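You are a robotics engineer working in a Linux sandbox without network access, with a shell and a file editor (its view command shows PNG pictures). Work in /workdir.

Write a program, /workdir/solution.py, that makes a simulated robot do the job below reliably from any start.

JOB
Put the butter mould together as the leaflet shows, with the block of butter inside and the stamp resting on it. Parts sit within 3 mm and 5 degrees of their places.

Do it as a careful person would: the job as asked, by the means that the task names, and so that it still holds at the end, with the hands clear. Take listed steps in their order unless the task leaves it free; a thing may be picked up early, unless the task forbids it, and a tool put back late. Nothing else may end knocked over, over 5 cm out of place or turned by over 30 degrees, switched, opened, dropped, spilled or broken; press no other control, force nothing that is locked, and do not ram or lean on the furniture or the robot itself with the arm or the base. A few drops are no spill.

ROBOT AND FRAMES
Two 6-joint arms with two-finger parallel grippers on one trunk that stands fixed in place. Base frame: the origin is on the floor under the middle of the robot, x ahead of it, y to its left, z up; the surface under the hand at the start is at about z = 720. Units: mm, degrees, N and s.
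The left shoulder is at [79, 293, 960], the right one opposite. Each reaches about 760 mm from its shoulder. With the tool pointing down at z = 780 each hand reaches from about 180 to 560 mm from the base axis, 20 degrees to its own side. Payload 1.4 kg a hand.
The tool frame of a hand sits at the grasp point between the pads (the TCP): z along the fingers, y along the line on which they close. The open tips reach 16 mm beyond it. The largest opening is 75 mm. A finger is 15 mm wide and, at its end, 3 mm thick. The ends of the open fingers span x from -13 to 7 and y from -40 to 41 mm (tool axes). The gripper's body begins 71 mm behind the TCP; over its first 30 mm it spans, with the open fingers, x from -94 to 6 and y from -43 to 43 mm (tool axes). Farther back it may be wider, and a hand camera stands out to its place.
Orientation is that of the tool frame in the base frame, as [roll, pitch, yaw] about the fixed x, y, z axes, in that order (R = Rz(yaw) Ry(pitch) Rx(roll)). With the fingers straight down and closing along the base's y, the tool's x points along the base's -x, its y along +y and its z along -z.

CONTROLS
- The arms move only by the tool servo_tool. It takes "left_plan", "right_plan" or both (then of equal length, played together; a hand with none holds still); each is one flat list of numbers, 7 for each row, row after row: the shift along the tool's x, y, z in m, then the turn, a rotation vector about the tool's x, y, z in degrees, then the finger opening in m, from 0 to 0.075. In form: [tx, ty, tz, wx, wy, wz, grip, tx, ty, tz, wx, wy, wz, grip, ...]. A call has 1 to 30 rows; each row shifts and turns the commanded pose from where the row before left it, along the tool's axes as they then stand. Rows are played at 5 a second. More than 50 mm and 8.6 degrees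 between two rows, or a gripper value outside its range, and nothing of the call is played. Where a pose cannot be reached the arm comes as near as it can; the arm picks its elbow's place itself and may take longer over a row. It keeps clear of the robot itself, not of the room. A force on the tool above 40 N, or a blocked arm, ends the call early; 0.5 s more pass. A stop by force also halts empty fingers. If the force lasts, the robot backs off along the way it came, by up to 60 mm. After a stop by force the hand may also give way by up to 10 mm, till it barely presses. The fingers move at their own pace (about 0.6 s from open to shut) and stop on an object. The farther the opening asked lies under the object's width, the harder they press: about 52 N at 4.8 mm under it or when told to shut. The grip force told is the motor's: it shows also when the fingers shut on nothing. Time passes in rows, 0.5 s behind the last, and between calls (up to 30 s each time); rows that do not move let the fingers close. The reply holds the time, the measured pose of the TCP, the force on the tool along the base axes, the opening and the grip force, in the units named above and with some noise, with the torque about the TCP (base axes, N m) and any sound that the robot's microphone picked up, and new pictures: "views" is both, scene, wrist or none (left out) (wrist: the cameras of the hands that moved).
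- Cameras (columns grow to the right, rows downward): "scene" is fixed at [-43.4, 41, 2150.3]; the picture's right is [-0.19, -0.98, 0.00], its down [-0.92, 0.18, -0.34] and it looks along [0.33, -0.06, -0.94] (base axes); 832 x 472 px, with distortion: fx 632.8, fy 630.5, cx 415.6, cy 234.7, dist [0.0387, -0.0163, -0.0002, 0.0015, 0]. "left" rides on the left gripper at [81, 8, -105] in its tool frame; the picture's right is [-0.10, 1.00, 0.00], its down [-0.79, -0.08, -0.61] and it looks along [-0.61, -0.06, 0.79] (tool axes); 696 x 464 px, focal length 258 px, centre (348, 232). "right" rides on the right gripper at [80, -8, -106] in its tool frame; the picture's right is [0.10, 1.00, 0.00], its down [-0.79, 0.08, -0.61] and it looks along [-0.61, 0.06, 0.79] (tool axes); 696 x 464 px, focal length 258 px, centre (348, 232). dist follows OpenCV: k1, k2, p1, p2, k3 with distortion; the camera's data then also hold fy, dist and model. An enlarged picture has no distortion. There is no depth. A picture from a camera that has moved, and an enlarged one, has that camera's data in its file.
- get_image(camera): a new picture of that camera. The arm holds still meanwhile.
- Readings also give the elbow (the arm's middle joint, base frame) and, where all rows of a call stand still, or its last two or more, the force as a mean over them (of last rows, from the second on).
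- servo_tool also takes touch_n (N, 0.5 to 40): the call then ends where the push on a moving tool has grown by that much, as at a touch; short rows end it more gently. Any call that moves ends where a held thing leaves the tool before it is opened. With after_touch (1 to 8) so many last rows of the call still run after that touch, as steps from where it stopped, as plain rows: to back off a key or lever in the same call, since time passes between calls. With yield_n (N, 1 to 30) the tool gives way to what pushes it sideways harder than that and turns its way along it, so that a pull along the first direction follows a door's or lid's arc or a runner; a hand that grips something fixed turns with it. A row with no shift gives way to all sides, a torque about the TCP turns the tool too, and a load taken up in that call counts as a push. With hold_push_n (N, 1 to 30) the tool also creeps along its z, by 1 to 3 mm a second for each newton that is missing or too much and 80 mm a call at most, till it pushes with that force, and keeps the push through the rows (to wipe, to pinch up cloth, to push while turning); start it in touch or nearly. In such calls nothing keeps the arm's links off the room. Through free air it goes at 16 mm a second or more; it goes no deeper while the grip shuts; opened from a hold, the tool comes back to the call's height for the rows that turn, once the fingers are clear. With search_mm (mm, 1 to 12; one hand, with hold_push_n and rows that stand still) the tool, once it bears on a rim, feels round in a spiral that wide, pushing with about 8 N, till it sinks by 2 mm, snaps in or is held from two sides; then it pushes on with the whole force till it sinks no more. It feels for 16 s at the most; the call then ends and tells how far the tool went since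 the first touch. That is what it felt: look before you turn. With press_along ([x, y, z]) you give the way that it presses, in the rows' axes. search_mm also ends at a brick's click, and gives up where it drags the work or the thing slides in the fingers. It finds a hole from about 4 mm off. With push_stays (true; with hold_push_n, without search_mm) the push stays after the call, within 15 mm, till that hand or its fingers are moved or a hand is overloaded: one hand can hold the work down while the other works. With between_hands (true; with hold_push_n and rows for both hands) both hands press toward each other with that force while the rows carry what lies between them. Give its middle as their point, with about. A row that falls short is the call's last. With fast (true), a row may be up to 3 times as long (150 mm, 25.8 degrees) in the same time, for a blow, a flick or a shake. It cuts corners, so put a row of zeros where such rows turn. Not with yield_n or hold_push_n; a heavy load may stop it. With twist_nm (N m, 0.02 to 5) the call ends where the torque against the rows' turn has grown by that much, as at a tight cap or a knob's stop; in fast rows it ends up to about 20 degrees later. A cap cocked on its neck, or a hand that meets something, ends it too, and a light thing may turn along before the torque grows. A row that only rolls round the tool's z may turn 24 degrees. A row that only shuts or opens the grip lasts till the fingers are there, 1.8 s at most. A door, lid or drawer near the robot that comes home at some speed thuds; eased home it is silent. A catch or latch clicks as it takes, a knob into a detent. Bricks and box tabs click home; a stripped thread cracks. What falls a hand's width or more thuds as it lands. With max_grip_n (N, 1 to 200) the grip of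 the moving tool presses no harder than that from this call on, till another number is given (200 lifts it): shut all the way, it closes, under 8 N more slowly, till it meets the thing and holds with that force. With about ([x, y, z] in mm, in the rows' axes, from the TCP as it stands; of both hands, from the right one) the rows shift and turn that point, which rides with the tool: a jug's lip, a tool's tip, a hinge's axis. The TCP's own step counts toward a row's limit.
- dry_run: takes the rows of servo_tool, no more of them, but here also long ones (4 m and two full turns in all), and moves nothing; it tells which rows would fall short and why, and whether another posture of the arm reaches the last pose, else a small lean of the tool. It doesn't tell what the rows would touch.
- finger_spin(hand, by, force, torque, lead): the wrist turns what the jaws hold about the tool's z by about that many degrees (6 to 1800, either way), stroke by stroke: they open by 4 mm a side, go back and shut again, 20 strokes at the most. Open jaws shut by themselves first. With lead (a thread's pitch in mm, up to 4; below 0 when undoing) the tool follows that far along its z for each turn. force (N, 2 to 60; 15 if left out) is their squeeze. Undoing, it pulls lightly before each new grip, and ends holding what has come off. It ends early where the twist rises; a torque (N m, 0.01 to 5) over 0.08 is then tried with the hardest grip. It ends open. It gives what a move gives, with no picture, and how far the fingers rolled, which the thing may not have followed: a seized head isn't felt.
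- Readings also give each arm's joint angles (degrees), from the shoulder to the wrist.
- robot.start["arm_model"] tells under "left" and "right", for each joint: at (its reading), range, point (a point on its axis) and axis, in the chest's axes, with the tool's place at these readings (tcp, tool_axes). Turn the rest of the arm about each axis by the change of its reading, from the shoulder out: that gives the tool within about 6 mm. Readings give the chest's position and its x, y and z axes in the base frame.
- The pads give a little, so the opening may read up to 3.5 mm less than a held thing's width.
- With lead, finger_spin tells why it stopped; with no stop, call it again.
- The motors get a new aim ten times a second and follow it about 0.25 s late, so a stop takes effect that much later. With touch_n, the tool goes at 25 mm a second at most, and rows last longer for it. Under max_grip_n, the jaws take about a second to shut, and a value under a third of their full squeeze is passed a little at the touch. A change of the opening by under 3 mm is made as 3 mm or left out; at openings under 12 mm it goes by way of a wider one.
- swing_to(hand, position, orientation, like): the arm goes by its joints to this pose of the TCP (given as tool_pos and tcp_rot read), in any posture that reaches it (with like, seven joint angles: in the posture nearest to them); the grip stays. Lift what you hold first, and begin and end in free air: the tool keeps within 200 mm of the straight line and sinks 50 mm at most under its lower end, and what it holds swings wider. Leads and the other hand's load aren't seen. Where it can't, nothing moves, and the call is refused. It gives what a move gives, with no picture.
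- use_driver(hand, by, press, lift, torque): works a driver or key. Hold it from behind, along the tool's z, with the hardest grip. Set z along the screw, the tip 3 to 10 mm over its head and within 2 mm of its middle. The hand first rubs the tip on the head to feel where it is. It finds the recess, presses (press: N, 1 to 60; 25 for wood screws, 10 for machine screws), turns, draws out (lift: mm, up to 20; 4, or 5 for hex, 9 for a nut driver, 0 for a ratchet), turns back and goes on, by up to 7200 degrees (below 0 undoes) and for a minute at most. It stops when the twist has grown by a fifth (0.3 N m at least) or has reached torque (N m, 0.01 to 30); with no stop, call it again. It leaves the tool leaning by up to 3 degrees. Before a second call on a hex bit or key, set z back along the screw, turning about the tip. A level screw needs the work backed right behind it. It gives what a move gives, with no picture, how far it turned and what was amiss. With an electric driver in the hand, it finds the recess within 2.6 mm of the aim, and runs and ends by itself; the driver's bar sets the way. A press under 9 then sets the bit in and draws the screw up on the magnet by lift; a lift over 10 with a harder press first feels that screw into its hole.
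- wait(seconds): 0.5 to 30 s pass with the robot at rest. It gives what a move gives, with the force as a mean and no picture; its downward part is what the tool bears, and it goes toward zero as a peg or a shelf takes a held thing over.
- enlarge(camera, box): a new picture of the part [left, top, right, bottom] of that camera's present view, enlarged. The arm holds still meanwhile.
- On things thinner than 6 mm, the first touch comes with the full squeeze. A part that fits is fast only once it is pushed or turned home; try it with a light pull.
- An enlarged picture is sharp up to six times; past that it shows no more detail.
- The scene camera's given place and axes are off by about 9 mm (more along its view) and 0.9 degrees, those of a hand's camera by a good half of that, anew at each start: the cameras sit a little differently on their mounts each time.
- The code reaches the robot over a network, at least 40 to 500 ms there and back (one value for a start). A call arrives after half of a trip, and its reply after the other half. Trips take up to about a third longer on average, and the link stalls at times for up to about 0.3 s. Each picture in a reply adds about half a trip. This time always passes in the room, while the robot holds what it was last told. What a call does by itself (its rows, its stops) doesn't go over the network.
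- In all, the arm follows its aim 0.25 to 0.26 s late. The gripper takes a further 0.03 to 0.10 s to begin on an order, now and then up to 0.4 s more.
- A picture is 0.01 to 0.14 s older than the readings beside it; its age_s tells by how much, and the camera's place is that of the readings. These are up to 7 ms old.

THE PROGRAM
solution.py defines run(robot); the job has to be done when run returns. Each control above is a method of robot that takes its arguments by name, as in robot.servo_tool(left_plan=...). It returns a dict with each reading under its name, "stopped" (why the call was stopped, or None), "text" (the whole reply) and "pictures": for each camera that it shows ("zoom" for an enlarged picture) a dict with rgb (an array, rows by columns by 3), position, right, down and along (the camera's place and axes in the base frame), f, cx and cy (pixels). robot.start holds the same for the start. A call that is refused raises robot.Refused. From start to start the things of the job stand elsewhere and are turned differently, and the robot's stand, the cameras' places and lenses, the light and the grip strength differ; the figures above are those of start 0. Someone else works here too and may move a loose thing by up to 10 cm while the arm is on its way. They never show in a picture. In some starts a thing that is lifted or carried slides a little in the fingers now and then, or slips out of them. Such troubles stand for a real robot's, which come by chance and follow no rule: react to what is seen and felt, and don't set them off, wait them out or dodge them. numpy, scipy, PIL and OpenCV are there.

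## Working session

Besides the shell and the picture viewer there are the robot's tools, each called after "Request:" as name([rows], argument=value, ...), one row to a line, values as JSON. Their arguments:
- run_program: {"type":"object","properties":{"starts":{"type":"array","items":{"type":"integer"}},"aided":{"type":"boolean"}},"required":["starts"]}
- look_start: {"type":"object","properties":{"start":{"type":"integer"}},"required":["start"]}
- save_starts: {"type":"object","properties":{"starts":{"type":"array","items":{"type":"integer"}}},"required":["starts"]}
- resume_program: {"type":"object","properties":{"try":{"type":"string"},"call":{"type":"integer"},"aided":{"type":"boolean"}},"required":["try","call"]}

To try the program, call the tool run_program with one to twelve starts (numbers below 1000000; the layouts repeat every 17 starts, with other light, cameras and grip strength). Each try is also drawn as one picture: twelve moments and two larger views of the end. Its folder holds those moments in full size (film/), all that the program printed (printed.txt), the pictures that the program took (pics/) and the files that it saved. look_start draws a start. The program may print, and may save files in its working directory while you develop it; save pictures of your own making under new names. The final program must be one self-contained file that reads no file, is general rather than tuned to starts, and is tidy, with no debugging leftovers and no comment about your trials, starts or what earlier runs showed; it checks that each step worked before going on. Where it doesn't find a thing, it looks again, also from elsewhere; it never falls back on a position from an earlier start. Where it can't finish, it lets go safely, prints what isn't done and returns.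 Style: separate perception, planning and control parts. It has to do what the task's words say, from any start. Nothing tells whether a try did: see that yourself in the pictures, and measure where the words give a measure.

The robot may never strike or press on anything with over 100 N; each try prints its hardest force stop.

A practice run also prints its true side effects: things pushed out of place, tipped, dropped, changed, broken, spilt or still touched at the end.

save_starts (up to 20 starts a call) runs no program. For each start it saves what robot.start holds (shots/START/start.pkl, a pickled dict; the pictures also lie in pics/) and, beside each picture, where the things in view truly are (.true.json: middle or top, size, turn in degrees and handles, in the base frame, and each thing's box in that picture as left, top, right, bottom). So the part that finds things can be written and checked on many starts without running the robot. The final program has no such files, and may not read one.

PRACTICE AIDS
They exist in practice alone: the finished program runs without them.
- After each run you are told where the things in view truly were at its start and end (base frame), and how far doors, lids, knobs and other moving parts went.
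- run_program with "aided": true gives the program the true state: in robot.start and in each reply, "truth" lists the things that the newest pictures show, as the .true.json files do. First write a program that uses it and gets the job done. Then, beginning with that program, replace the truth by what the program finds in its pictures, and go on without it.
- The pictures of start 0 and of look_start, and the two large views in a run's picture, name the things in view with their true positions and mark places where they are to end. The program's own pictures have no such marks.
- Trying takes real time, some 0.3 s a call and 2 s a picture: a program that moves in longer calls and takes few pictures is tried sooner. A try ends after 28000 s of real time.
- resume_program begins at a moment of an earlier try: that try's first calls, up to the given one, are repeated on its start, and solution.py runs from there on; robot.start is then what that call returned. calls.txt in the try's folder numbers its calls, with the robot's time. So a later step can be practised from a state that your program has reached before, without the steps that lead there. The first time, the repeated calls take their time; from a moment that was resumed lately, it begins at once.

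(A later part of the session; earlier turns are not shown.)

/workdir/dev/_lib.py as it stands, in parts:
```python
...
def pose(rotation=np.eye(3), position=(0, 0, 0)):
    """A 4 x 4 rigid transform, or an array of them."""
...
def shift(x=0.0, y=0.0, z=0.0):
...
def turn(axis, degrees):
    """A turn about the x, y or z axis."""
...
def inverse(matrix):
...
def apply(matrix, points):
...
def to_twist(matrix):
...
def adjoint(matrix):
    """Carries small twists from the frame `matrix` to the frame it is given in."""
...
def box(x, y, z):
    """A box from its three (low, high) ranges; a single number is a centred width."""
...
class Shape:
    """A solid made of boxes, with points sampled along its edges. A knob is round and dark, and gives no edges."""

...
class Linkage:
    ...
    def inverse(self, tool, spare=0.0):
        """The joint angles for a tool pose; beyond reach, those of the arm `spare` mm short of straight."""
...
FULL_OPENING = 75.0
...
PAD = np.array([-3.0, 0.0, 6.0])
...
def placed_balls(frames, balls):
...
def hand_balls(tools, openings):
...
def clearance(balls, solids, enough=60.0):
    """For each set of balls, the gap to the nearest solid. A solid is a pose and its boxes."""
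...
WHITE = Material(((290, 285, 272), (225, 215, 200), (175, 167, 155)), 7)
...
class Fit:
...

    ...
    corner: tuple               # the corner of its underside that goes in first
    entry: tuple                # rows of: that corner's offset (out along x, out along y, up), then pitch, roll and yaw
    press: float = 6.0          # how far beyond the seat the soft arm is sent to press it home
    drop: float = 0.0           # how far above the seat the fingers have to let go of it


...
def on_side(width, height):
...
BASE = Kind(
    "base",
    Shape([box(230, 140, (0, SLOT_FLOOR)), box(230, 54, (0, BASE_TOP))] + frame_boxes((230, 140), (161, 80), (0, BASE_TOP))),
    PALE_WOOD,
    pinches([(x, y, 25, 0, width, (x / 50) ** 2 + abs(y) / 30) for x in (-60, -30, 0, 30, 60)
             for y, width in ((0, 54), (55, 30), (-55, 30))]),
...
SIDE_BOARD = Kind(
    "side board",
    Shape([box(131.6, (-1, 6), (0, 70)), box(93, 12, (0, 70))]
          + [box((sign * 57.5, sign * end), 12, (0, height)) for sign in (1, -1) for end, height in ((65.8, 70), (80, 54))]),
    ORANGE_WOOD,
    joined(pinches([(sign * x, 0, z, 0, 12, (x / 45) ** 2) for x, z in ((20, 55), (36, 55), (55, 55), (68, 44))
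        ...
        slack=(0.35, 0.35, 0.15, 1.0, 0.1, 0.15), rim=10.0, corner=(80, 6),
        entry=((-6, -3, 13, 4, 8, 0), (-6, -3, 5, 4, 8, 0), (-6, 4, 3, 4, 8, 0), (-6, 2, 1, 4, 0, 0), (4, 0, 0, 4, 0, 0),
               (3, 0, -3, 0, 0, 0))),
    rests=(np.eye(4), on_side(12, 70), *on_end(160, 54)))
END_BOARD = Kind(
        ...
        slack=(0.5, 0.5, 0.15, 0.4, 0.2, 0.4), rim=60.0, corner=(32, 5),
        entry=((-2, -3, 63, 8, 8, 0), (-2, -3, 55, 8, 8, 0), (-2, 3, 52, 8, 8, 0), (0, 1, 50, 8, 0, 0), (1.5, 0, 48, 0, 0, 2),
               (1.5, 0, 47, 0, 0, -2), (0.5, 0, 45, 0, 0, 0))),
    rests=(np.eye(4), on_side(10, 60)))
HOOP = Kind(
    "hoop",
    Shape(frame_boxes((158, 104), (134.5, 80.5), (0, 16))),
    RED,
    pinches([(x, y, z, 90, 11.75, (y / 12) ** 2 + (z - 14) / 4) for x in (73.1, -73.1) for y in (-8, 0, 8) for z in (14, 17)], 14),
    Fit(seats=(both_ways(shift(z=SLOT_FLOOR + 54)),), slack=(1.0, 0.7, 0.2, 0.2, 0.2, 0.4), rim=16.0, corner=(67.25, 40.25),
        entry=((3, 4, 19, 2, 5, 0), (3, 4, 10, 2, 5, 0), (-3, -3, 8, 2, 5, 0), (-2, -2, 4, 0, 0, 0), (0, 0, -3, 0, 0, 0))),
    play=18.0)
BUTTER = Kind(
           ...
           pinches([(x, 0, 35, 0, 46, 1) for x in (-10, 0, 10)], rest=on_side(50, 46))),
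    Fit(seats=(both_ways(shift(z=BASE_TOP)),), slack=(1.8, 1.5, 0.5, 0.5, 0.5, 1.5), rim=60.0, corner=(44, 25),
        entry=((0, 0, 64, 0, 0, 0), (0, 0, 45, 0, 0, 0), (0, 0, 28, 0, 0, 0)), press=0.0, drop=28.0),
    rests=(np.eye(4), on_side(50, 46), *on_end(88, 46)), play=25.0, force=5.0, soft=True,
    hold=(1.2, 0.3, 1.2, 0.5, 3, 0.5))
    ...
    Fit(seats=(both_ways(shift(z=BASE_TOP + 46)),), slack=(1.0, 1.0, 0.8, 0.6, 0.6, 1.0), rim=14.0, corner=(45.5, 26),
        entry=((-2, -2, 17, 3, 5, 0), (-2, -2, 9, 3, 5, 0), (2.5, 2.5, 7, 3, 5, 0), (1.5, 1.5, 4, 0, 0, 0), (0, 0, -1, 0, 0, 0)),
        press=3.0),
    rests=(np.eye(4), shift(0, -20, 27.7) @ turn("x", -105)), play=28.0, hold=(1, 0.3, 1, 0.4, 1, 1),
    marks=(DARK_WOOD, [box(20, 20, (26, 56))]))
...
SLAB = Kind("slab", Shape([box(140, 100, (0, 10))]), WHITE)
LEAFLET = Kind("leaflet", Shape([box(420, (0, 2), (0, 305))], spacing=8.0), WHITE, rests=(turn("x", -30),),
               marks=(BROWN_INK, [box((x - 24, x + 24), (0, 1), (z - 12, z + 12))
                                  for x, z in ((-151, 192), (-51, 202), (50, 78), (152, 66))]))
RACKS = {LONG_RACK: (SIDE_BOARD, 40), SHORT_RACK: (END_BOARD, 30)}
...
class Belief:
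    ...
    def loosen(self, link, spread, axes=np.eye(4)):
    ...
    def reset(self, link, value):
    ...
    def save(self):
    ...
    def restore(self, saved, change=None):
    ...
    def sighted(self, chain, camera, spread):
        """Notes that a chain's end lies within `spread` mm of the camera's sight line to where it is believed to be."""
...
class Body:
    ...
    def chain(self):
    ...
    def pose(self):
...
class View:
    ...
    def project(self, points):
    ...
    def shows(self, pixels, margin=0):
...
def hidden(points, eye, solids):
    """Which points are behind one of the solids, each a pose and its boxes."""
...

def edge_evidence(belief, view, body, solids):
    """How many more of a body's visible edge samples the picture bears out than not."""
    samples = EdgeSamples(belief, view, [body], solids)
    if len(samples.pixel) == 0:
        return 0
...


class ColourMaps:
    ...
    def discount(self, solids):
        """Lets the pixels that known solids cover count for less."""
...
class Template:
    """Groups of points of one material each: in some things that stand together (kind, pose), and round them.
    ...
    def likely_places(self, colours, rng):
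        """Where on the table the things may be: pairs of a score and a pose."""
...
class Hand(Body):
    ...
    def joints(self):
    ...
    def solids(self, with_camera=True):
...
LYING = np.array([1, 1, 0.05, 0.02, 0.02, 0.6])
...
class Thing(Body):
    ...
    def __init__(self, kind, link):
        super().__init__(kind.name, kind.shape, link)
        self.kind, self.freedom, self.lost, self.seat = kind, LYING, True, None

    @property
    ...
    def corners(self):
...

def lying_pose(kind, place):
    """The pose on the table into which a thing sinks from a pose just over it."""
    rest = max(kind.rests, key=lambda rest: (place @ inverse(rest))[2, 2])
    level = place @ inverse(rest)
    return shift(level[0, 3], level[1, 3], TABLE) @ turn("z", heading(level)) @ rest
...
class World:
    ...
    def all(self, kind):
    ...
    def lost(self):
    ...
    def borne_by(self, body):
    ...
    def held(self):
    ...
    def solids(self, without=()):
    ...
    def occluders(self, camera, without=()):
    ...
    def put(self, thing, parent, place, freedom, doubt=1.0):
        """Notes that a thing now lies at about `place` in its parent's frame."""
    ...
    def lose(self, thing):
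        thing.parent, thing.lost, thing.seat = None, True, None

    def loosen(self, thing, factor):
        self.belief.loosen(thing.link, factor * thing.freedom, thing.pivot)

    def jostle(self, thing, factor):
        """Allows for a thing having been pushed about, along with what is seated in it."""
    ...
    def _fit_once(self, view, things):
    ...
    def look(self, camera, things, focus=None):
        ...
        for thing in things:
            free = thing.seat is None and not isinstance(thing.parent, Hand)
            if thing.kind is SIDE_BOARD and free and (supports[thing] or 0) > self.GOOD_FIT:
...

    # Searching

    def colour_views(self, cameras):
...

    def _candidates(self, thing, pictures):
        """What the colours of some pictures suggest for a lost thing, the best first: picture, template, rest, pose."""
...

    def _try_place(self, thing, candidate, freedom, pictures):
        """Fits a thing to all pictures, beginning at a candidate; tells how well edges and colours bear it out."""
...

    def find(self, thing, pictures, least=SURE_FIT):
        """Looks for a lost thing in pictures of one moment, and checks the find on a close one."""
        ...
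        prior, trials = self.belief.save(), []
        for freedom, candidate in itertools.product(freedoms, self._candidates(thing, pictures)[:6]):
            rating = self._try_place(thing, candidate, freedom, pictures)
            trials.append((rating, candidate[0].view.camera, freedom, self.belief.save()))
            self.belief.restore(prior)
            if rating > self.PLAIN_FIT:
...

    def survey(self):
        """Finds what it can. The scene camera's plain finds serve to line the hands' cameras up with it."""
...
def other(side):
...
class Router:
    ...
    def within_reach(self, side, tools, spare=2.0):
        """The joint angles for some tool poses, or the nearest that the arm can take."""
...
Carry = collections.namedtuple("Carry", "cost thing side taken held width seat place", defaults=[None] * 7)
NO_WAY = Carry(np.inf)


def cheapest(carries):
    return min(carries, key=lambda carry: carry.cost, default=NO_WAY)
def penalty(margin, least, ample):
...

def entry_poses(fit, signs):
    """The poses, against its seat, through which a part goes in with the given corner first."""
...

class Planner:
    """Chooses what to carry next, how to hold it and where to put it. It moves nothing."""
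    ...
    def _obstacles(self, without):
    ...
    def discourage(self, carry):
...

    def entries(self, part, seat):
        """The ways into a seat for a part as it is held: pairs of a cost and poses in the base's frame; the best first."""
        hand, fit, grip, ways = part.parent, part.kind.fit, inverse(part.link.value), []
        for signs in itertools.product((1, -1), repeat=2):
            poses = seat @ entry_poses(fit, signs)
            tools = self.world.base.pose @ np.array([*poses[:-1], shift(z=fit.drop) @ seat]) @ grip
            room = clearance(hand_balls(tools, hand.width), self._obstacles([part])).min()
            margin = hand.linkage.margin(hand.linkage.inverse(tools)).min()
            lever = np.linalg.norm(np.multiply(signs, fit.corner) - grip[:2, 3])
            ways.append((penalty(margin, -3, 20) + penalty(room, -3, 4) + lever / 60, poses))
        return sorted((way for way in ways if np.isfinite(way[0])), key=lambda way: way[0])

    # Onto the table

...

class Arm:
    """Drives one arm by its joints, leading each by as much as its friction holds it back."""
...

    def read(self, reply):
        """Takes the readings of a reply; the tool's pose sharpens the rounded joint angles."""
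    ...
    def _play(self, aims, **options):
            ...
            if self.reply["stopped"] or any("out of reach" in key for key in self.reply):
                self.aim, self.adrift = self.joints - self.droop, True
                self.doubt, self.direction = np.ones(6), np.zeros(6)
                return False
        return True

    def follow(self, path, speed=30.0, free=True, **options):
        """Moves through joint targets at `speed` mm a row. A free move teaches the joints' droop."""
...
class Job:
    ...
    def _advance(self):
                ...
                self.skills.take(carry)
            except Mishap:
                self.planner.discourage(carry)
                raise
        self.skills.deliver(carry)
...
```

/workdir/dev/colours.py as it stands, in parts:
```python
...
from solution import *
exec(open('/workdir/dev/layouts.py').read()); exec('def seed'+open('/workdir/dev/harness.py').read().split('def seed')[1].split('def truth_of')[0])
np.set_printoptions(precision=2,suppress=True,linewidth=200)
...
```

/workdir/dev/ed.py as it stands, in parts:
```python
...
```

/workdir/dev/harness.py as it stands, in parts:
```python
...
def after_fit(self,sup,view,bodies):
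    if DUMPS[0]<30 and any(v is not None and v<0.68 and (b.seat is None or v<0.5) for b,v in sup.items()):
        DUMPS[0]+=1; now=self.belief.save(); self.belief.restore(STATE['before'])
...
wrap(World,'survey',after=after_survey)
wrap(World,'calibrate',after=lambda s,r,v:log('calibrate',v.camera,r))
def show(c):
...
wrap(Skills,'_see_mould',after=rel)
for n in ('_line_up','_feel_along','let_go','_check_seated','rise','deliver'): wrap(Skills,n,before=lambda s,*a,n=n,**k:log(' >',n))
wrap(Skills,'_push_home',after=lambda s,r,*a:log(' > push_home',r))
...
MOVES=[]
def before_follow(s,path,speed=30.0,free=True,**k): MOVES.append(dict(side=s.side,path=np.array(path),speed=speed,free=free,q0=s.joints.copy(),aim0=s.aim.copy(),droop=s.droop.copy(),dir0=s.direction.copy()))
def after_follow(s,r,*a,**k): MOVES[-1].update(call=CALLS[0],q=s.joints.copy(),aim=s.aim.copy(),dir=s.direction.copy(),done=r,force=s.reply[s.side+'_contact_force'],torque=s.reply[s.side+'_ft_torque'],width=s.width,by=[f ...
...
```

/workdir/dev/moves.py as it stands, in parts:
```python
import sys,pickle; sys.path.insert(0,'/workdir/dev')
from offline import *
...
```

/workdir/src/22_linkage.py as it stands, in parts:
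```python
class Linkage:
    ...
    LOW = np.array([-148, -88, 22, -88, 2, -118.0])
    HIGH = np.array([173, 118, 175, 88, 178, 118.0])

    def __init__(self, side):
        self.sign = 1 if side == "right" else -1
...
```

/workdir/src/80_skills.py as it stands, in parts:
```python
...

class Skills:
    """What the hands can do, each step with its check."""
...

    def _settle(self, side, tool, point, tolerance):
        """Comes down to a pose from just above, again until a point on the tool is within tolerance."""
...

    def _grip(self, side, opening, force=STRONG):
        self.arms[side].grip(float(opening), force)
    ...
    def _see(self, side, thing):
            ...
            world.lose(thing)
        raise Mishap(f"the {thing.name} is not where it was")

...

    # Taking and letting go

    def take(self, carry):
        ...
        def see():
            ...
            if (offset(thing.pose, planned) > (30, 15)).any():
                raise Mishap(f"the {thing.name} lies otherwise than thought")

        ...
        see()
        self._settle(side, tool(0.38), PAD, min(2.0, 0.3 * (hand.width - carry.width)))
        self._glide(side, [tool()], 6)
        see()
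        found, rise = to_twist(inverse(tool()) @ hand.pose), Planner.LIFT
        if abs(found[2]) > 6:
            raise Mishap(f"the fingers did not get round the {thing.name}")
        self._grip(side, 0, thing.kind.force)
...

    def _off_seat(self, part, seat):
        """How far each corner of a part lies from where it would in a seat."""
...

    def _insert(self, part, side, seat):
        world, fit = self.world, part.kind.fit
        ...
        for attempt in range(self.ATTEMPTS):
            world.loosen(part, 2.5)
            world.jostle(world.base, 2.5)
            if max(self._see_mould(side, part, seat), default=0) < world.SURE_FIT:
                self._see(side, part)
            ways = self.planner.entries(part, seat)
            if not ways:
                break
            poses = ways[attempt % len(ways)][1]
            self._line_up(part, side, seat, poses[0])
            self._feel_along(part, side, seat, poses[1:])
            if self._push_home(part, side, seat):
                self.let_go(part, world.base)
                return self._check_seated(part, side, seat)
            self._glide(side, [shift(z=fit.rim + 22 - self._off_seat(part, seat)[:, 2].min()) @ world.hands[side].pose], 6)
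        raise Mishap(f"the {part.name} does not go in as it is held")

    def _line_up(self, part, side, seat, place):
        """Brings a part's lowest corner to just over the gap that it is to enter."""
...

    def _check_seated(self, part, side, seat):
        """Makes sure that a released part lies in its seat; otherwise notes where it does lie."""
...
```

```bash
cd /workdir && cp -r src src_old2 && cat > /tmp/e.py <<'EOF'
import sys; sys.path.insert(0,'/workdir/dev')
from ed import *
sub('22','''    HIGH = np.array([173, 118, 175, 88, 178, 118.0])
''','''    HIGH = np.array([173, 118, 175, 88, 178, 118.0])
    STIFFNESS = np.array([80, 80, 80, 10, 10, 10.0])     # N m a radian
''')
open('/workdir/src/22_linkage.py','a').write('''
    def give(self, joints, point, force):
        """How far the joints must be sent on for a point of the tool to push with a force (robot's frame)."""
        levers = self.forward(joints)[:3, :3] @ (adjoint(shift(*-point)) @ self.jacobian(joints))[:3]
        return np.degrees(np.degrees(1e-3 * levers).T @ force / self.STIFFNESS)
''')
cut('70','class Arm:','    def read(','''class Drag:
    """How far an arm's joints rest from their aims: each droops, and trails by its friction. Both are learnt."""

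    USUAL_FRICTION = np.array([0.32, 1.55, 0.9, 0.8, 0.7, 0.7])
    SCATTER = np.array([0.08, 0.15, 0.25, 0.3, 0.12, 0.12])
    SAG = np.array([0.1, 0.4, 0.4, 1, 1, 0.5])

    def __init__(self):
        self.state = np.c_[np.zeros(6), self.USUAL_FRICTION]
        self.covariance = np.c_[self.SAG, 0.25 * self.USUAL_FRICTION][:, None] ** 2 * np.eye(2)

    def lead(self, direction):
        """How far ahead the aims have to be for the joints to move in these directions."""
        return self.state[:, 0] + direction * self.state[:, 1]

    def doubt(self, amount):
        """Allows for a change of posture or load."""
        self.covariance += (amount * np.c_[self.SAG, 0.06 * self.USUAL_FRICTION])[:, None] ** 2 * np.eye(2)

    def learn(self, direction, lead, roughness):
        """Takes in how far ahead the aims were when the joints came to rest; direction 0 tells nothing."""
        terms = np.c_[direction != 0, direction]
        shared = (self.covariance @ terms[..., None])[..., 0]
        gain = shared / ((terms * shared).sum(axis=1) + (roughness * self.SCATTER) ** 2)[:, None]
        self.state = self.state + gain * np.clip(lead - self.lead(direction), -2, 2)[:, None]
        self.covariance = self.covariance - gain[..., None] * shared[:, None]


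class Arm:
    """Drives one arm by its joints, leading each by as much as it drags."""

    LEAST_STEP = np.array([0.06, 0.12, 0.15, 0.15, 0.12, 0.15])

    def __init__(self, robot, side):
        self.robot, self.side, self.linkage, self.drag = robot, side, Linkage(side), Drag()
        self.read(robot.start)
        self.aim, self.direction, self.adrift, self.opening = self.joints.copy(), np.zeros(6), True, FULL_OPENING

''')
sub('70','''                self.aim, self.adrift = self.joints - self.droop, True
                self.doubt, self.direction = np.ones(6), np.zeros(6)
''','''                self.aim, self.direction, self.adrift = self.joints + self.drag.lead(0), np.zeros(6), True
                self.drag.doubt(3)
''')
cut('70','    def follow(',None,'''    def follow(self, path, speed=30.0, free=True):
        """Moves through joint targets at `speed` mm a row. A move through free air teaches how the joints drag."""
        aims, here, moved, direction = [self.aim], self.joints, np.zeros(6), self.direction
        for target in np.clip(path, self.linkage.LOW + 1, self.linkage.HIGH - 1.5):
            moving = np.abs(target - here) > self.LEAST_STEP
            moved = np.where(moving, np.where(moved * (target - here) > 0, moved, 0) + target - here, moved)
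            turning, direction = moving & (np.sign(moved) != direction), np.where(moving, np.sign(moved), direction)
            if turning.any():
                aims += self._steps(aims[-1], np.where(turning, here + self.drag.lead(0.7 * direction), aims[-1]), 45)
            aims += self._steps(aims[-1], np.where(moving, target + self.drag.lead(direction), aims[-1]), speed)
            here = np.where(moving, target, here)
        self.drag.doubt(0.08 + 0.02 * np.abs(here - self.joints).max())
        self.direction, done = direction, self._play(aims[1:] + aims[-1:])
        if done and free:
            self.drag.learn(direction * (np.abs(moved) > 2 * self.LEAST_STEP), self.aim - self.joints, 1 + speed / 15)
        return done

    def relax(self):
        """Stops pushing against whatever the tool bears on."""
        self.direction = np.zeros(6)
        return self._play(self._steps(self.aim, self.joints + self.drag.lead(0), 6))

    def anchor(self):
        """Sends the aim as an absolute pose; at the start and after a stop the robot's own may differ from it."""
        tool = self.linkage.forward(self.aim)
        angles = Rotation.from_matrix(tool[:3, :3]).as_euler("xyz", degrees=True)
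        self.read(self.robot.swing_to(hand=self.side, position=tool[:3, 3].tolist(), orientation=angles.tolist(),
                                      like=np.insert(self.aim, 2, 0).tolist()))
        self.adrift, self.direction, self.drag = False, np.zeros(6), Drag()

    def grip(self, opening, force):
        """Sets the fingers, and waits until they have come to rest."""
        self.opening = opening
        self.drag.doubt(0.7)
        for _ in range(4):
            before = self.width
            self._play([self.aim] * 3, max_grip_n=force)
            if abs(self.width - opening) < 1.5 or abs(self.width - before) < 1.0:
                return
''')
EOF
python3 /tmp/e.py; tail -5 src/22_linkage.py
```

```text
    def give(self, joints, point, force):
        """How far the joints must be sent on for a point of the tool to push with a force (robot's frame)."""
        levers = self.forward(joints)[:3, :3] @ (adjoint(shift(*-point)) @ self.jacobian(joints))[:3]
        return np.degrees(np.degrees(1e-3 * levers).T @ force / self.STIFFNESS)
```

```bash
cd /workdir && cat > /tmp/e.py <<'EOF'
import sys; sys.path.insert(0,'/workdir/dev')
from ed import *
sub('70','''            aims += self._steps(aims[-1], np.where(moving, target + self.drag.lead(direction), aims[-1]), speed)
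''','''            still = np.clip(aims[-1], here + self.drag.lead(-1), here + self.drag.lead(1))
            aims += self._steps(aims[-1], np.where(moving, target + self.drag.lead(direction), still), speed)
''')
# parts
cut('26','    entry: tuple ','    drop: float','''    entry: tuple                # rows of that corner's offset, the part's pitch, roll and yaw, and the corner's push (N);
                                # offsets and pushes count outward and upward
    press: float = 4.0          # the force that presses it home
    stride: float = 26.0        # how far it is lowered between two looks
''')
cut('26','        entry=((-6, -3, 13','    rests=(np.eye(4), on_side(12','''        entry=(((-6, -3.5, 6), (4, 11, 0), (0, 0, 0)),
               ((-6, 0, 5.5), (4, 11, 0), (0, 3, -1.2)),
               ((-5, 0, 2), (4, 3, 0), (0, 1.5, -3)),
               ((0, 0, 1), (4, 0, 0), (3.5, 0, -1.5)),
               ((0, 0, 0), (0, 0, 0), (0, 0, -5)))),
''')
cut('26','        entry=((-2, -3, 63','    rests=(np.eye(4), on_side(10','''        entry=(((-1.8, -3, 56), (8, 12, 0), (0, 0, 0)),
               ((-1, 0, 56), (8, 12, 0), (1, 3, -1.2)),
               ((0, 0, 54), (7, 3, 0), (2.5, 1.5, -2.5)),
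               ((0, 0, 53), (5, 0, 2.5), (2, 0, -2.5)),
               ((0, 0, 53), (5, 0, -2.5), (2, 0, -2.5)),
               ((0, 0, 50), (0, 0, 0), (0, 0, -3)))),
''')
cut('26','        entry=((3, 4, 19','    play=18.0','''        entry=(((3, 3.5, 11), (2, 5, 0), (0, 0, 0)),
               ((-1, -0.5, 10), (2, 5, 0), (-2, -2.5, -0.7)),
               ((-1, -0.5, 8), (1, 3, 1.2), (-1, -2, -2)),
               ((-1, -0.5, 8), (1, 3, -1.2), (-1, -2, -2)),
               ((0, 0, 2), (0, 0, 0), (0, 0, -3)))),
''')
sub('26','rim=60.0, corner=(44, 25),','rim=60.0, corner=(0, 0),')
cut('26','        entry=((0, 0, 64','    rests=(np.eye(4), on_side(50','''        entry=(((0, 0, 58), (0, 0, 0), (0, 0, 0)),
               ((0, 0, 51), (0, 0, 0), (0, 0, 0))), press=0.0, stride=12.0, drop=28.0),
''')
cut('26','        entry=((-2, -2, 17','    rests=(np.eye(4), shift(0, -20','''        entry=(((-2, -2, 10), (3, 5, 0), (0, 0, 0)),
               ((1, 1, 9), (3, 5, 0), (1.5, 1.5, -0.5)),
               ((0.5, 0.5, 6), (0, 0, 0), (0.5, 0.5, -0.5)),
               ((0, 0, 1), (0, 0, 0), (0, 0, -0.5))), press=1.5),
''')
# planner
cut('62','def entry_poses','class Planner','''def entry_steps(fit, seat, signs):
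    """The steps by which a part goes into a seat with the given corner first."""
    outward, steps = np.r_[signs, 1], []
    corner = outward * np.r_[fit.corner, 0]
    for place, (pitch, roll, yaw), push in fit.entry:
        lean = turn("z", yaw) @ turn("y", signs[0] * pitch) @ turn("x", -signs[1] * roll)
        steps.append(Step(seat @ shift(*corner + outward * place) @ lean @ shift(*-corner),
                          corner * (pitch > 0), seat[:3, :3] @ (outward * push)))
    return steps


def lowering_steps(fit, seat, height, stuck):
    """The steps that take a part farther down from a height over its seat; one that is stuck is rocked."""
    goal = max(height - (4 if stuck else fit.stride), fit.drop)
    rocks = [turn(axis, angle) for axis in "xyz" for angle in (2, -2)] if stuck else []
    press = fit.press * (1.5 if stuck else 1 if goal == fit.drop else 0.3)
    return [Step(shift(z=goal) @ seat @ rock, np.zeros(3), (0, 0, -press)) for rock in rocks + [np.eye(4)]]


''')
sub('62','''NO_WAY = Carry(np.inf)
''','''NO_WAY = Carry(np.inf)
# A held part's pose, one of its points, and the force with which that is to push; pose and force in the base's frame.
Step = collections.namedtuple("Step", "place point force")
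''')
cut('62','    def entries(','    # Onto the table','''    def entries(self, part, seat):
        """The ways into a seat for a part as it is held: pairs of a cost and the steps; the best first."""
        hand, fit, grip, ways = part.parent, part.kind.fit, inverse(part.link.value), []
        for signs in itertools.product((1, -1), repeat=2):
            steps = entry_steps(fit, seat, signs)
            tools = self.world.base.pose @ np.array([step.place for step in steps] + [shift(z=fit.drop) @ seat]) @ grip
            room = clearance(hand_balls(tools, hand.width), self._obstacles([part])).min()
            margin = hand.linkage.margin(hand.linkage.inverse(tools)).min()
            lever = np.linalg.norm((steps[0].point - grip[:3, 3])[:2])
            ways.append((penalty(margin, -3, 20) + penalty(room, -3, 4) + lever / 60, steps))
        return sorted((way for way in ways if np.isfinite(way[0])), key=lambda way: way[0])

''')
EOF
python3 /tmp/e.py; head -60 runs/015_start9/log.txt | cut -c1-150
```

```text
[0 0s] calibrate left True
[2 5s] calibrate right True
[7 9s]  find base False   
[7 9s]  find long rack False   
[7 9s]  find short rack False   
[8 9s]    look 1 s H=1.00 H(15,4,-0)
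[8 9s]  find hoop True [ 562.7 -471.   720. ] 30 tilt 0 (15,4,-0)
[8 9s]    look 2 l H=0.57 H(25,-8,-0)
[8 9s]    look 3 r H=1.00 H(11,-6,-0)
[9 9s]    look 4 r B=0.89 B(15,-5,0)
[9 9s]  find base True [ 549.3 -123.4  720. ] -111 tilt 0 (15,-5,0)
[9 9s]  find long rack False   
[9 9s]  find short rack False   
[10 9s]    look 5 s Lf=0.88 
[10 9s]  find leaflet True [ 707.5 -135.1  722.4] -83 tilt 29 
[10 9s]  find butter False   
[11 9s]    look 6 r St=0.68 St(8,-3,1)
[11 9s]  find stamp True [ 372.3 -502.9  721. ] -128 tilt 1 (8,-3,1)
[11 9s]  find slab False   
[11 9s]  survey 9 lost ['long rack', 'short rack', 'butter', 'slab']
[15 32s]  find long rack False   
[15 32s]  find short rack False   
[15 32s]    look 10 l B=0.48 H=0.45 Lf=0.39 St=- B(16,-6,-0) St(8,-3,1)
[15 32s]    look 11 r B=0.92 H=1.00 Lf=0.94 St=0.99 B(16,-6,-0) St(8,-3,1)
[15 32s]  find long rack False   
[15 32s]  find short rack False   
[16 32s]    look 12 s Bu=0.87 Bu(12,-1,-3)
[16 32s]  find butter True [ 315.7 -286.6  723.7] 94 tilt 14 (12,-1,-3)
[17 32s]    look 13 s Sl=0.76 Sl(475,77,0)
[17 32s]  find slab True [ 842.8 -281.4  720.1] 6 tilt 0 (475,77,0)
[17 32s]  survey 16 lost ['long rack', 'short rack']
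[22 51s]  find long rack False   
[22 51s]  find short rack False   
[22 51s]    look 17 l B=0.55 H=0.44 Lf=0.16 Bu=0.28 St=0.44 Sl=- B(16,-6,-0) Sl(475,77,0)
[22 51s]    look 18 r B=0.97 H=1.00 Lf=1.00 Bu=0.94 St=0.89 Sl=- B(13,-7,-0) Sl(472,76,0)
[22 51s]  find long rack False   
[22 51s]  find short rack False   
[22 51s]  survey 21 lost ['long rack', 'short rack']
[27 70s]  find long rack False   
[27 70s]  find short rack False   
[27 70s]    look 22 l B=0.62 H=- Lf=0.42 Bu=0.50 St=- Sl=- B(12,-6,-0) Sl(471,77,0)
[27 70s]    look 23 r B=0.93 H=1.00 Lf=0.95 Bu=0.95 St=1.00 Sl=0.99 B(12,-6,-0) Sl(471,77,0)
[28 70s]    look 24 l LR=0.76 S=0.77 S=0.91 LR(-21,5,-0) S(-19,8,-0)
[28 70s]  find long rack True [489.6 144.8 719.9] -105 tilt 0 (-21,5,-0)
[28 70s]  find short rack False   
[28 70s]  survey 27 lost ['short rack']
[33 89s]  find short rack False   
[33 89s]    look 28 l B=0.54 LR=0.70 S=0.69 S=0.61 H=0.56 Lf=0.35 Bu=0.53 St=0.48 Sl=- B(12,-4,-0) Sl(470,78,0)
[33 89s]    look 29 r B=0.85 LR=0.59 S=0.57 S=0.64 H=- Lf=0.62 Bu=0.88 St=- Sl=- B(13,-4,-0) Sl(470,78,0)
[33 89s]  find short rack False   
[33 89s]  survey 32 lost ['short rack']
[38 106s]  find short rack False   
[38 106s]    look 33 l B=0.64 LR=- S=0.65 S=- H=0.57 Lf=0.92 Bu=- St=- Sl=- B(6,-2,-0) Sl(470,78,0)
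[38 106s]    look 34 r B=0.93 LR=0.72 S=0.67 S=0.67 H=0.99 Lf=0.67 Bu=0.62 St=1.00 Sl=0.97 B(9,-5,-0) Sl(470,79,0)
[39 106s]    look 35 r SR=0.83 E=0.84 E=0.85 SR(13,1,-0) E(13,1,-0)
[39 106s]  find short rack True [338.3 170.8 719.9] 13 tilt 0 (13,1,-0)
[39 106s]  survey 38 lost []
[39 106s] === PLAN base right cost 12.0 [ 33.  -0.  31.   0.   0. 180.] TABLE [399.5 -96.4] [146.4  17.6]
[43 148s]    look 39 r B=0.99 B(7,-6,0)
[45 150s]    look 40 r B=0.99 B(8,-6,0)
```

```bash
cd /workdir && python3 dev/mont.py /tmp/m.png 3 0.8 runs/015_start9/ov_007.jpg runs/015_start9/ov_002.jpg runs/015_start9/ov_009.jpg runs/015_start9/pics/000_scene.png runs/015_start9/ov_010.jpg runs/015_start9/ov_013.jpg
```

```text
(no output)
```

View /tmp/m.png

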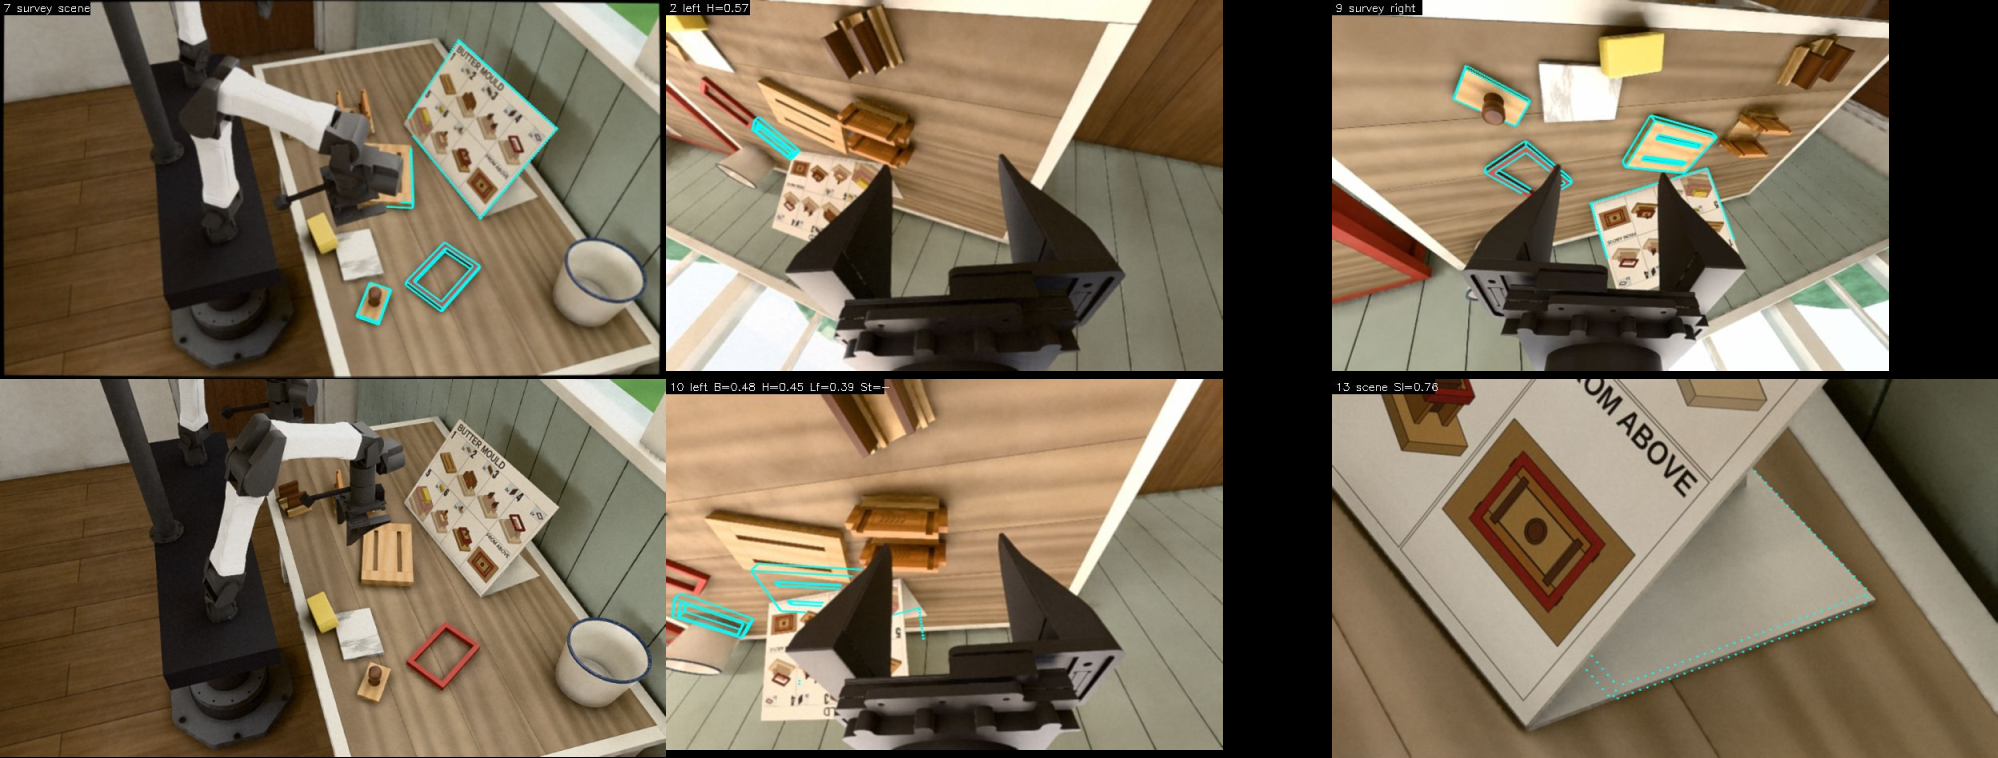

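```bash
cd /workdir && cat > /tmp/e.py <<'EOF'
import sys; sys.path.insert(0,'/workdir/dev')
from ed import *
# grooves
cut('30','\n\n\ndef edge_evidence',None,'''

def groove_evidence(view, place, solids):
    """How strongly a view shows a side board's grooves on the face where its model has them; negative for the other.

    Each probe is a line of points across a groove's place, on a face or on the top edge, with plain wood at both ends.
    """
    spots = [(3.5, 70, 0, 1)] * 3 + [(6, z, 1, 0) for z in range(25, 70, 10)]
    probes = [([(x + step, sign * y, z) for step in (-9.5, -2.5, 0, 2.5, 9.5)], (0, sign * out, up), -sign)
              for x in (52, -52) for sign in (1, -1) for y, z, out, up in spots]
    eye, total = view.pose[:3, 3], 0.0
    for points, normal, vote in probes:
        points = apply(place, points)
        pixels, ray = view.project(points), eye - points[2]
        if (ray @ place[:3, :3] @ normal > 0.35 * np.linalg.norm(ray) and np.linalg.norm(pixels[0] - pixels[-1]) > 16
                and view.shows(pixels).all() and not hidden(points, eye, solids).any()):
            light = np.log(view.colours(pixels[None])[0].mean(axis=1) + 10)
            contrast = np.abs(light[1:-1, None] - light[[0, -1]]).min(axis=1).max()
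            total += vote * np.clip(contrast / 0.14 - 1, -1, 1)
    return total
''')
sub('40','''        self.kind, self.freedom, self.lost, self.seat = kind, LYING, True, None
''','''        self.kind, self.freedom, self.lost, self.seat, self.groove_votes = kind, LYING, True, None, 0.0
''')
sub('40','''        thing.parent, thing.lost, thing.seat = None, True, None
''','''        thing.parent, thing.lost, thing.seat = None, True, None
        for member in self.family(thing):
            member.groove_votes = 0.0
''')
cut('40','''            free = thing.seat is None and''','    # Searching','''            if thing.kind is SIDE_BOARD and thing is not self.held() and (supports[thing] or 0) > self.GOOD_FIT:
                self._check_grooves(view, thing)
        return supports

    def _check_grooves(self, view, board):
        """Turns a side board's model round if the pictures, taken together, show the grooves on its other face."""
        board.groove_votes += groove_evidence(view, board.pose, self.occluders(view.camera, [board]))
        if board.groove_votes < -2:
            board.groove_votes *= -1
            self.put(board, board.parent, board.link.value @ turn("z", 180), board.freedom)

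''')
cut('40','    def _try_place(','    def find(','''    def _rating(self, thing, colours, supports):
        """How well the edges and the colours of a picture bear out a thing on the table; None if it is out of sight."""
        family, rest = self.family(thing), nearest_rest(thing.kind, thing.pose)
        shares = [supports[member] for member in family if supports[member] is not None]
        match = self._template(thing, rest).match(colours, thing.pose @ inverse(rest), [member.solid for member in family],
                                                  self.occluders(colours.view.camera, family))
        return math.sqrt(np.mean(shares) * match) if shares and match is not None else None

    def _try_place(self, thing, source, place, freedom, pictures):
        """Fits a thing to all pictures, beginning at a place that one of them suggests; rates the outcome."""
        family, ratings = self.family(thing), []
        self.put(thing, None, place, freedom, 5)
        self.belief.loosen(thing.link, (80, 80, 0, 0, 0, 4), thing.pivot)
        self.belief.sighted(thing.chain, source.view.chain, 5 + np.ptp(thing.shape.corners) / 60)
        for colours in sorted(pictures, key=lambda picture: picture is not source):
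            prior = self.belief.save()
            rating = self._rating(thing, colours, self._fit_once(colours.view, family))
            ratings += [] if rating is None else [rating]
            if not ratings or ratings[0] < self.GOOD_FIT:
                return 0.0
            if colours is not source and (rating or 0) < self.SURE_FIT:
                self.belief.restore(prior)
        room = clearance(placed_balls(thing.pose, thing.shape.balls), self.solids(family))
        return (sum(ratings) + 0.5 * self.SURE_FIT) / (len(ratings) + 0.5) if room > -6 else 0.0

''')
cut('40','    def _candidates(','    def _rating(','''    def _template(self, thing, rest):
        return Template([(thing.kind, rest)] + [(one.kind, one.link.value) for one in self.borne_by(thing)], self.rng)

    def _candidates(self, thing, pictures):
        """What the colours of some pictures suggest for a lost thing: pairs of a picture and a pose, the best first."""
        ranked, distinct = [], []
        for colours in pictures:
            colours.discount(self.occluders(colours.view.camera))
        for rest in thing.kind.rests:
            template = self._template(thing, rest)
            ranked += [(score - 0.05 * (rest is not thing.kind.rests[0]), (colours, place @ rest))
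                       for colours in pictures for score, place in template.likely_places(colours, self.rng) if score > 0.5]
        for _, candidate in sorted(ranked, key=lambda pair: -pair[0]):
            outline = apply(candidate[1], thing.shape.corners)
            if all(np.linalg.norm(outline[:, None] - seen, axis=2).min(axis=1).max() > 15
                   for seen, earlier in distinct if earlier[0] is candidate[0]):
                distinct.append((outline, candidate))
        return [candidate for _, candidate in distinct]

''')
sub('40','''        for freedom, candidate in itertools.product(freedoms, self._candidates(thing, pictures)[:6]):
            rating = self._try_place(thing, candidate, freedom, pictures)
            trials.append((rating, candidate[0].view.camera, freedom, self.belief.save()))
''','''        for freedom, (source, place) in itertools.product(freedoms, self._candidates(thing, pictures)[:6]):
            rating = self._try_place(thing, source, place, freedom, pictures)
            trials.append((rating, source.view.camera, freedom, self.belief.save()))
''')
cut('40','    def survey(',None,'''    def _line_up(self, colours):
        """Fits a picture to the known things and rates them. If they don't fit, what was learnt of the arm is dropped."""
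        view, known = colours.view, self.known()
        for last_try in (view.camera not in self.hands, True):
            prior, supports = self.belief.save(), self.fit(view, known)
            ratings = {thing: self._rating(thing, colours, supports) for thing in known if thing.parent is None}
            ratings = {thing: rating for thing, rating in ratings.items() if rating is not None}
            if ratings and np.percentile(list(ratings.values()), 75) > self.CLEAR_FIT:
                return ratings
            self.belief.restore(prior)
            if last_try or not ratings:
                return {}
            self.belief.reset(view.chain[0], np.zeros(6))
            self.belief.loosen(view.chain[0], self.JOINT_ERROR)

    def survey(self):
        """Checks the known things and finds what it can. The scene camera's plain finds line the other cameras up."""
        pictures = self.colour_views(self.cameras)
        for thing in self.lost():
            if thing.kind in (BASE, HOOP, *RACKS):
                self.find(thing, pictures[:1], self.CLEAR_FIT)
        ratings = [self._line_up(colours) for colours in pictures]
        for thing in self.known():
            if max((each[thing] for each in ratings if thing in each), default=1) < self.GOOD_FIT:
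                self.lose(thing)
        for thing in self.lost():
            self.find(thing, pictures)
        return pictures
''')
cut('40','def lying_pose','    level = place','''def nearest_rest(kind, place):
    return max(kind.rests, key=lambda rest: (place @ inverse(rest))[2, 2])


def lying_pose(kind, place):
    """The pose on the table into which a thing sinks from a pose just over it."""
    rest = nearest_rest(kind, place)
''')
sub('26','''Shape([box(420, (0, 2), (0, 305))], spacing=8.0), WHITE, rests=(turn("x", -30),),
''','''Shape([box(420, (0, 2), (0, 305))], bulk=[box(400, (4, 110), (80, 140))], spacing=8.0), WHITE,
               rests=(turn("x", -30),),
''')
sub('26','knob=[','bulk=[')
sub('20','''A knob is round and dark, and gives no edges."""''','''Its bulk takes up room but gives no edges."""''')
sub('20','knob','bulk',0)
# skills
cut('80','    def _settle(','    def _grip(','''    def _settle(self, side, tool, point, tolerance, free=True):
        """Comes down to a pose from just above, again until a point on the tool is within tolerance."""
        hand, bias = self.world.hands[side], np.zeros(3)
        wanted = apply(hand.linkage.forward(self.router.within_reach(side, tool)), point)
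        for _ in range(5):
            self._follow(side, self.router.within_reach(side, shift(*-bias) @ shift(z=(10, 0)) @ tool), 5, free)
            miss = (apply(hand.pose, point) - wanted) * (1, 1, 0.6 * free)
            if np.linalg.norm(miss) < tolerance:
                return
            bias += 0.0 if free else 0.5 * miss

''')
cut('80','''            poses = ways[attempt''','''            if self._push_home''','''            landing, *steps = ways[attempt % len(ways)][1]
            self._land(part, side, seat, landing)
            self._feel_along(part, side, seat, steps)
''')
cut('80','    def _line_up(','    def _check_seated(','''    def _land(self, part, side, seat, step):
        """Sets a part's leading corner lightly into the gap that it is to enter."""
        for height in (13, 0, 0, 0):
            self._settle(side, self._tool_for(part, shift(z=height) @ step.place), apply(part.link.value, step.point),
                         2.0 if height else 1.0, free=height > 0)
            self._see_held(side, part, seat, 0.3)
            miss = apply(inverse(self.world.base.pose) @ part.pose, step.point) - apply(step.place, step.point)
            if not height and np.linalg.norm(miss * (1, 1, 0.15)) < 1.5:
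                return

    def _feel_along(self, part, side, seat, steps):
        """Takes a part through some steps in which it bears on the mould, and then looks where both have got to."""
        linkage, axes, path = part.parent.linkage, self.world.base.pose[:3, :3], []
        for step in steps:
            joints = self.router.within_reach(side, self._tool_for(part, step.place))
            path.append(joints + linkage.give(joints, apply(part.link.value, step.point), axes @ step.force))
        self._follow(side, path, 5, free=False)
        self._see_held(side, part, seat, 2.0)

    def _push_home(self, part, side, seat):
        """Lowers a part that has entered the mould, rocking it where it sticks; tells whether it got there."""
        fit, height, stalls, stuck = part.kind.fit, self._height(part, seat), 0, False
        while height > 1.1 * fit.drop + 2.5:
            if height > fit.rim - 3.5 or stalls > 2:
                return False
            self._feel_along(part, side, seat, lowering_steps(fit, seat, height, stuck))
            before, height = height, self._height(part, seat)
            stuck = height > before - 3
            stalls += stuck
        return True

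''')
cut('80','    def _off_seat(','    def _insert(','''    def _height(self, part, seat, pick=max):
        """How far the corners of a part lie above where they would in a seat: at the most, or at the least."""
        return pick(apply(inverse(seat) @ inverse(self.world.base.pose) @ part.pose, part.shape.corners)[:, 2]
                    - part.shape.corners[:, 2])

''')
sub('80','self._off_seat(part, seat)[:, 2].min()','self._height(part, seat, min)')
cut('80','''            world.loosen(part, 2.5)
            world.jostle''','''            ways = self.planner''','''            self._see_held(side, part, seat, 2.5)
''')
sub('80','''    # Taking and letting go
''','''    def _see_held(self, side, part, seat, doubt):
        """Looks at a held part and the mould, both of which may have shifted."""
        self.world.loosen(part, doubt)
        self.world.jostle(self.world.base, doubt)
        if max(self._see_mould(side, part, seat), default=0) < self.world.SURE_FIT:
            self._see(side, part)

    # Taking and letting go
''')
sub('80','''        self._settle(side, tool(0.38), PAD, min(2.0, 0.3 * (hand.width - carry.width)))
        self._glide(side, [tool()], 6)
        see()
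        found, rise = to_twist(inverse(tool()) @ hand.pose), Planner.LIFT
        if abs(found[2]) > 6:
''','''        for tolerance in (3.5, 4.5, 6):
            self._settle(side, tool(0.38), PAD, min(2.0, 0.3 * (hand.width - carry.width)))
            self._glide(side, [tool()], 6)
            see()
            found, rise = to_twist(inverse(tool()) @ hand.pose), Planner.LIFT
            if math.hypot(0.7 * found[0], found[2]) < tolerance:
                break
            self._glide(side, [tool(0.38)], 6)
        else:
''')
sub('80','''                raise Mishap(f"the {thing.name} lies otherwise than thought")''','''                raise Surprise(f"the {thing.name} lies otherwise than thought")''')
sub('80','''        raise Mishap(f"the {thing.name} is not where it was")''','''        raise Surprise(f"the {thing.name} is not where it was")''')
sub('80','''class Skills:''','''class Surprise(Mishap):
    """A step was given up because things are not as its plan took them to be."""


class Skills:''')
sub('90','''            except Mishap:
                self.planner.discourage(carry)
                raise''','''            except Mishap as mishap:
                if not isinstance(mishap, Surprise):
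                    self.planner.discourage(carry)
                raise''')
# harness
sub('/workdir/dev/harness.py',"('_line_up','_feel_along'","('_land','_feel_along'")
sub('/workdir/dev/harness.py',"droop=s.droop.copy()","droop=s.drag.state.T.ravel().copy()")
sub('/workdir/dev/harness.py',"    if DUMPS[0]<30 and any(","    if globals().get('DUMPALL') or DUMPS[0]<30 and any(")
sub('/workdir/dev/harness.py',"wrap(World,'calibrate'","wrap(World,'_check_grooves',before=lambda s,v,b:STATE.update(votes=b.groove_votes,ev=groove_evidence(v,b.pose,s.occluders(v.camera,[b]))),after=lambda s,r,v,b:b.seat is None and log('     grooves',v.camera[0],s.things.index(b),'%.1f %+.1f'%(STATE['votes'],STATE['ev'])))\nwrap(World,'calibrate'")
EOF
python3 /tmp/e.py; cat dev/all_detect.sh dev/t_detect.py; sed -n '/def take/,/def let_go/p' src/80_skills.py
```

```text
cd /workdir/dev; export OMP_NUM_THREADS=1 OPENBLAS_NUM_THREADS=1
timeout 550 python3 t_detect.py 17 18 19 20 21 22 23 24 25 > /tmp/a.txt & sleep 1; timeout 550 python3 t_detect.py 26 27 28 29 30 31 32 33 > /tmp/b.txt; wait; cat /tmp/a.txt /tmp/b.txt
from offline import *
from mont import mont
import os
_t=World._try_place; _f=World.find; _m=Template.match; LOG=[]; O=[]; M=[]
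def m(self,*a):
    r=_m(self,*a); M.append('%s%s'%(a[0].view.camera[0],'-' if r is None else '%.0f'%(100*r))); return r
Template.match=m
def tp(self,thing,cand,fr,pics):
    M.clear(); r=_t(self,thing,cand,fr,pics); e=error(thing,TR); LOG.append((r,'%.2f(%s)%s'%(r,''.join(M),'' if e is None else '[%.0f/%.0f]'%e),e)); return r
def f(self,th,*a):
    LOG.clear(); v=_f(self,th,*a); L=sorted(LOG,key=lambda t:-t[0]); e=error(th,TR) if v else None
    if not v or len(L)>1 or (e and (e[0]>45 or abs(e[1])>4)):
        wrong=[l for l in L[1:] if l[2] and (l[2][0]>45 or abs(l[2][1])>8)]
        O.append('%s:%s %s'%(th.name[:5],'' if v else 'NONE',' '.join(l[1] for l in L[:1]+wrong[:1])))
    return v
World._try_place=tp; World.find=f
for n in map(int,sys.argv[1:]):
    t0=time.time(); R,arms,w,cal=parked(n); TR=LAYOUTS[n%17]; O.clear()
    pics=w.survey()
    E=[e for e in (error(th,TR) for th in w.known()) if e]
    print(n,all(cal),'LOST' ,[t.name for t in w.lost()],'err %.0f/%.0f'%tuple(np.abs(E).max(0)),' | '.join(O),'%.0fs'%(time.time()-t0),flush=True)
    mont([overlay(w,p.view,w.known()) for p in pics],f'/tmp/det{n}.png',2)
    def take(self, carry):
        """Closes a hand on a thing; a part is then lifted clear."""
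        world, thing, side = self.world, carry.thing, carry.side
        hand, planned = world.hands[side], thing.pose

        def tool(share=0.0):
            return hover(thing.pose @ carry.taken, share)

        def see():
            self._see(side, thing)
            if (offset(thing.pose, planned) > (30, 15)).any():
                raise Surprise(f"the {thing.name} lies otherwise than thought")

        self.park(other(side))
        self._grip(side, min(carry.width + thing.kind.play, FULL_OPENING))
        self._travel_to(side, tool(1))
        world.jostle(thing, 3)
        see()
        self._glide(side, [tool(0.5)], 12, free=True)
        see()
        for tolerance in (3.5, 4.5, 6):
            self._settle(side, tool(0.38), PAD, min(2.0, 0.3 * (hand.width - carry.width)))
            self._glide(side, [tool()], 6)
            see()
            found, rise = to_twist(inverse(tool()) @ hand.pose), Planner.LIFT
            if math.hypot(0.7 * found[0], found[2]) < tolerance:
                break
            self._glide(side, [tool(0.38)], 6)
        else:
            raise Mishap(f"the fingers did not get round the {thing.name}")
        self._grip(side, 0, thing.kind.force)
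        if abs(hand.width - carry.width + 1) > 4:
            self._grip(side, min(carry.width + thing.kind.play, FULL_OPENING))
            raise Mishap(f"the fingers did not close on the {thing.name}")
        if thing.parent is world.base:
            rise += thing.kind.fit.rim
        self.held_width, bearer = hand.width, thing.root
        world.put(thing, hand, inverse(carry.held @ from_twist(found * (1, 0, 1, 0, 1, 0))), thing.kind.hold, 2)
        if thing.kind.fit:
            self._glide(side, [shift(z=rise) @ hand.pose], 6)
            world.jostle(bearer, 2)
            self._see(side, thing)

    def let_go(self, thing, parent=None):
```

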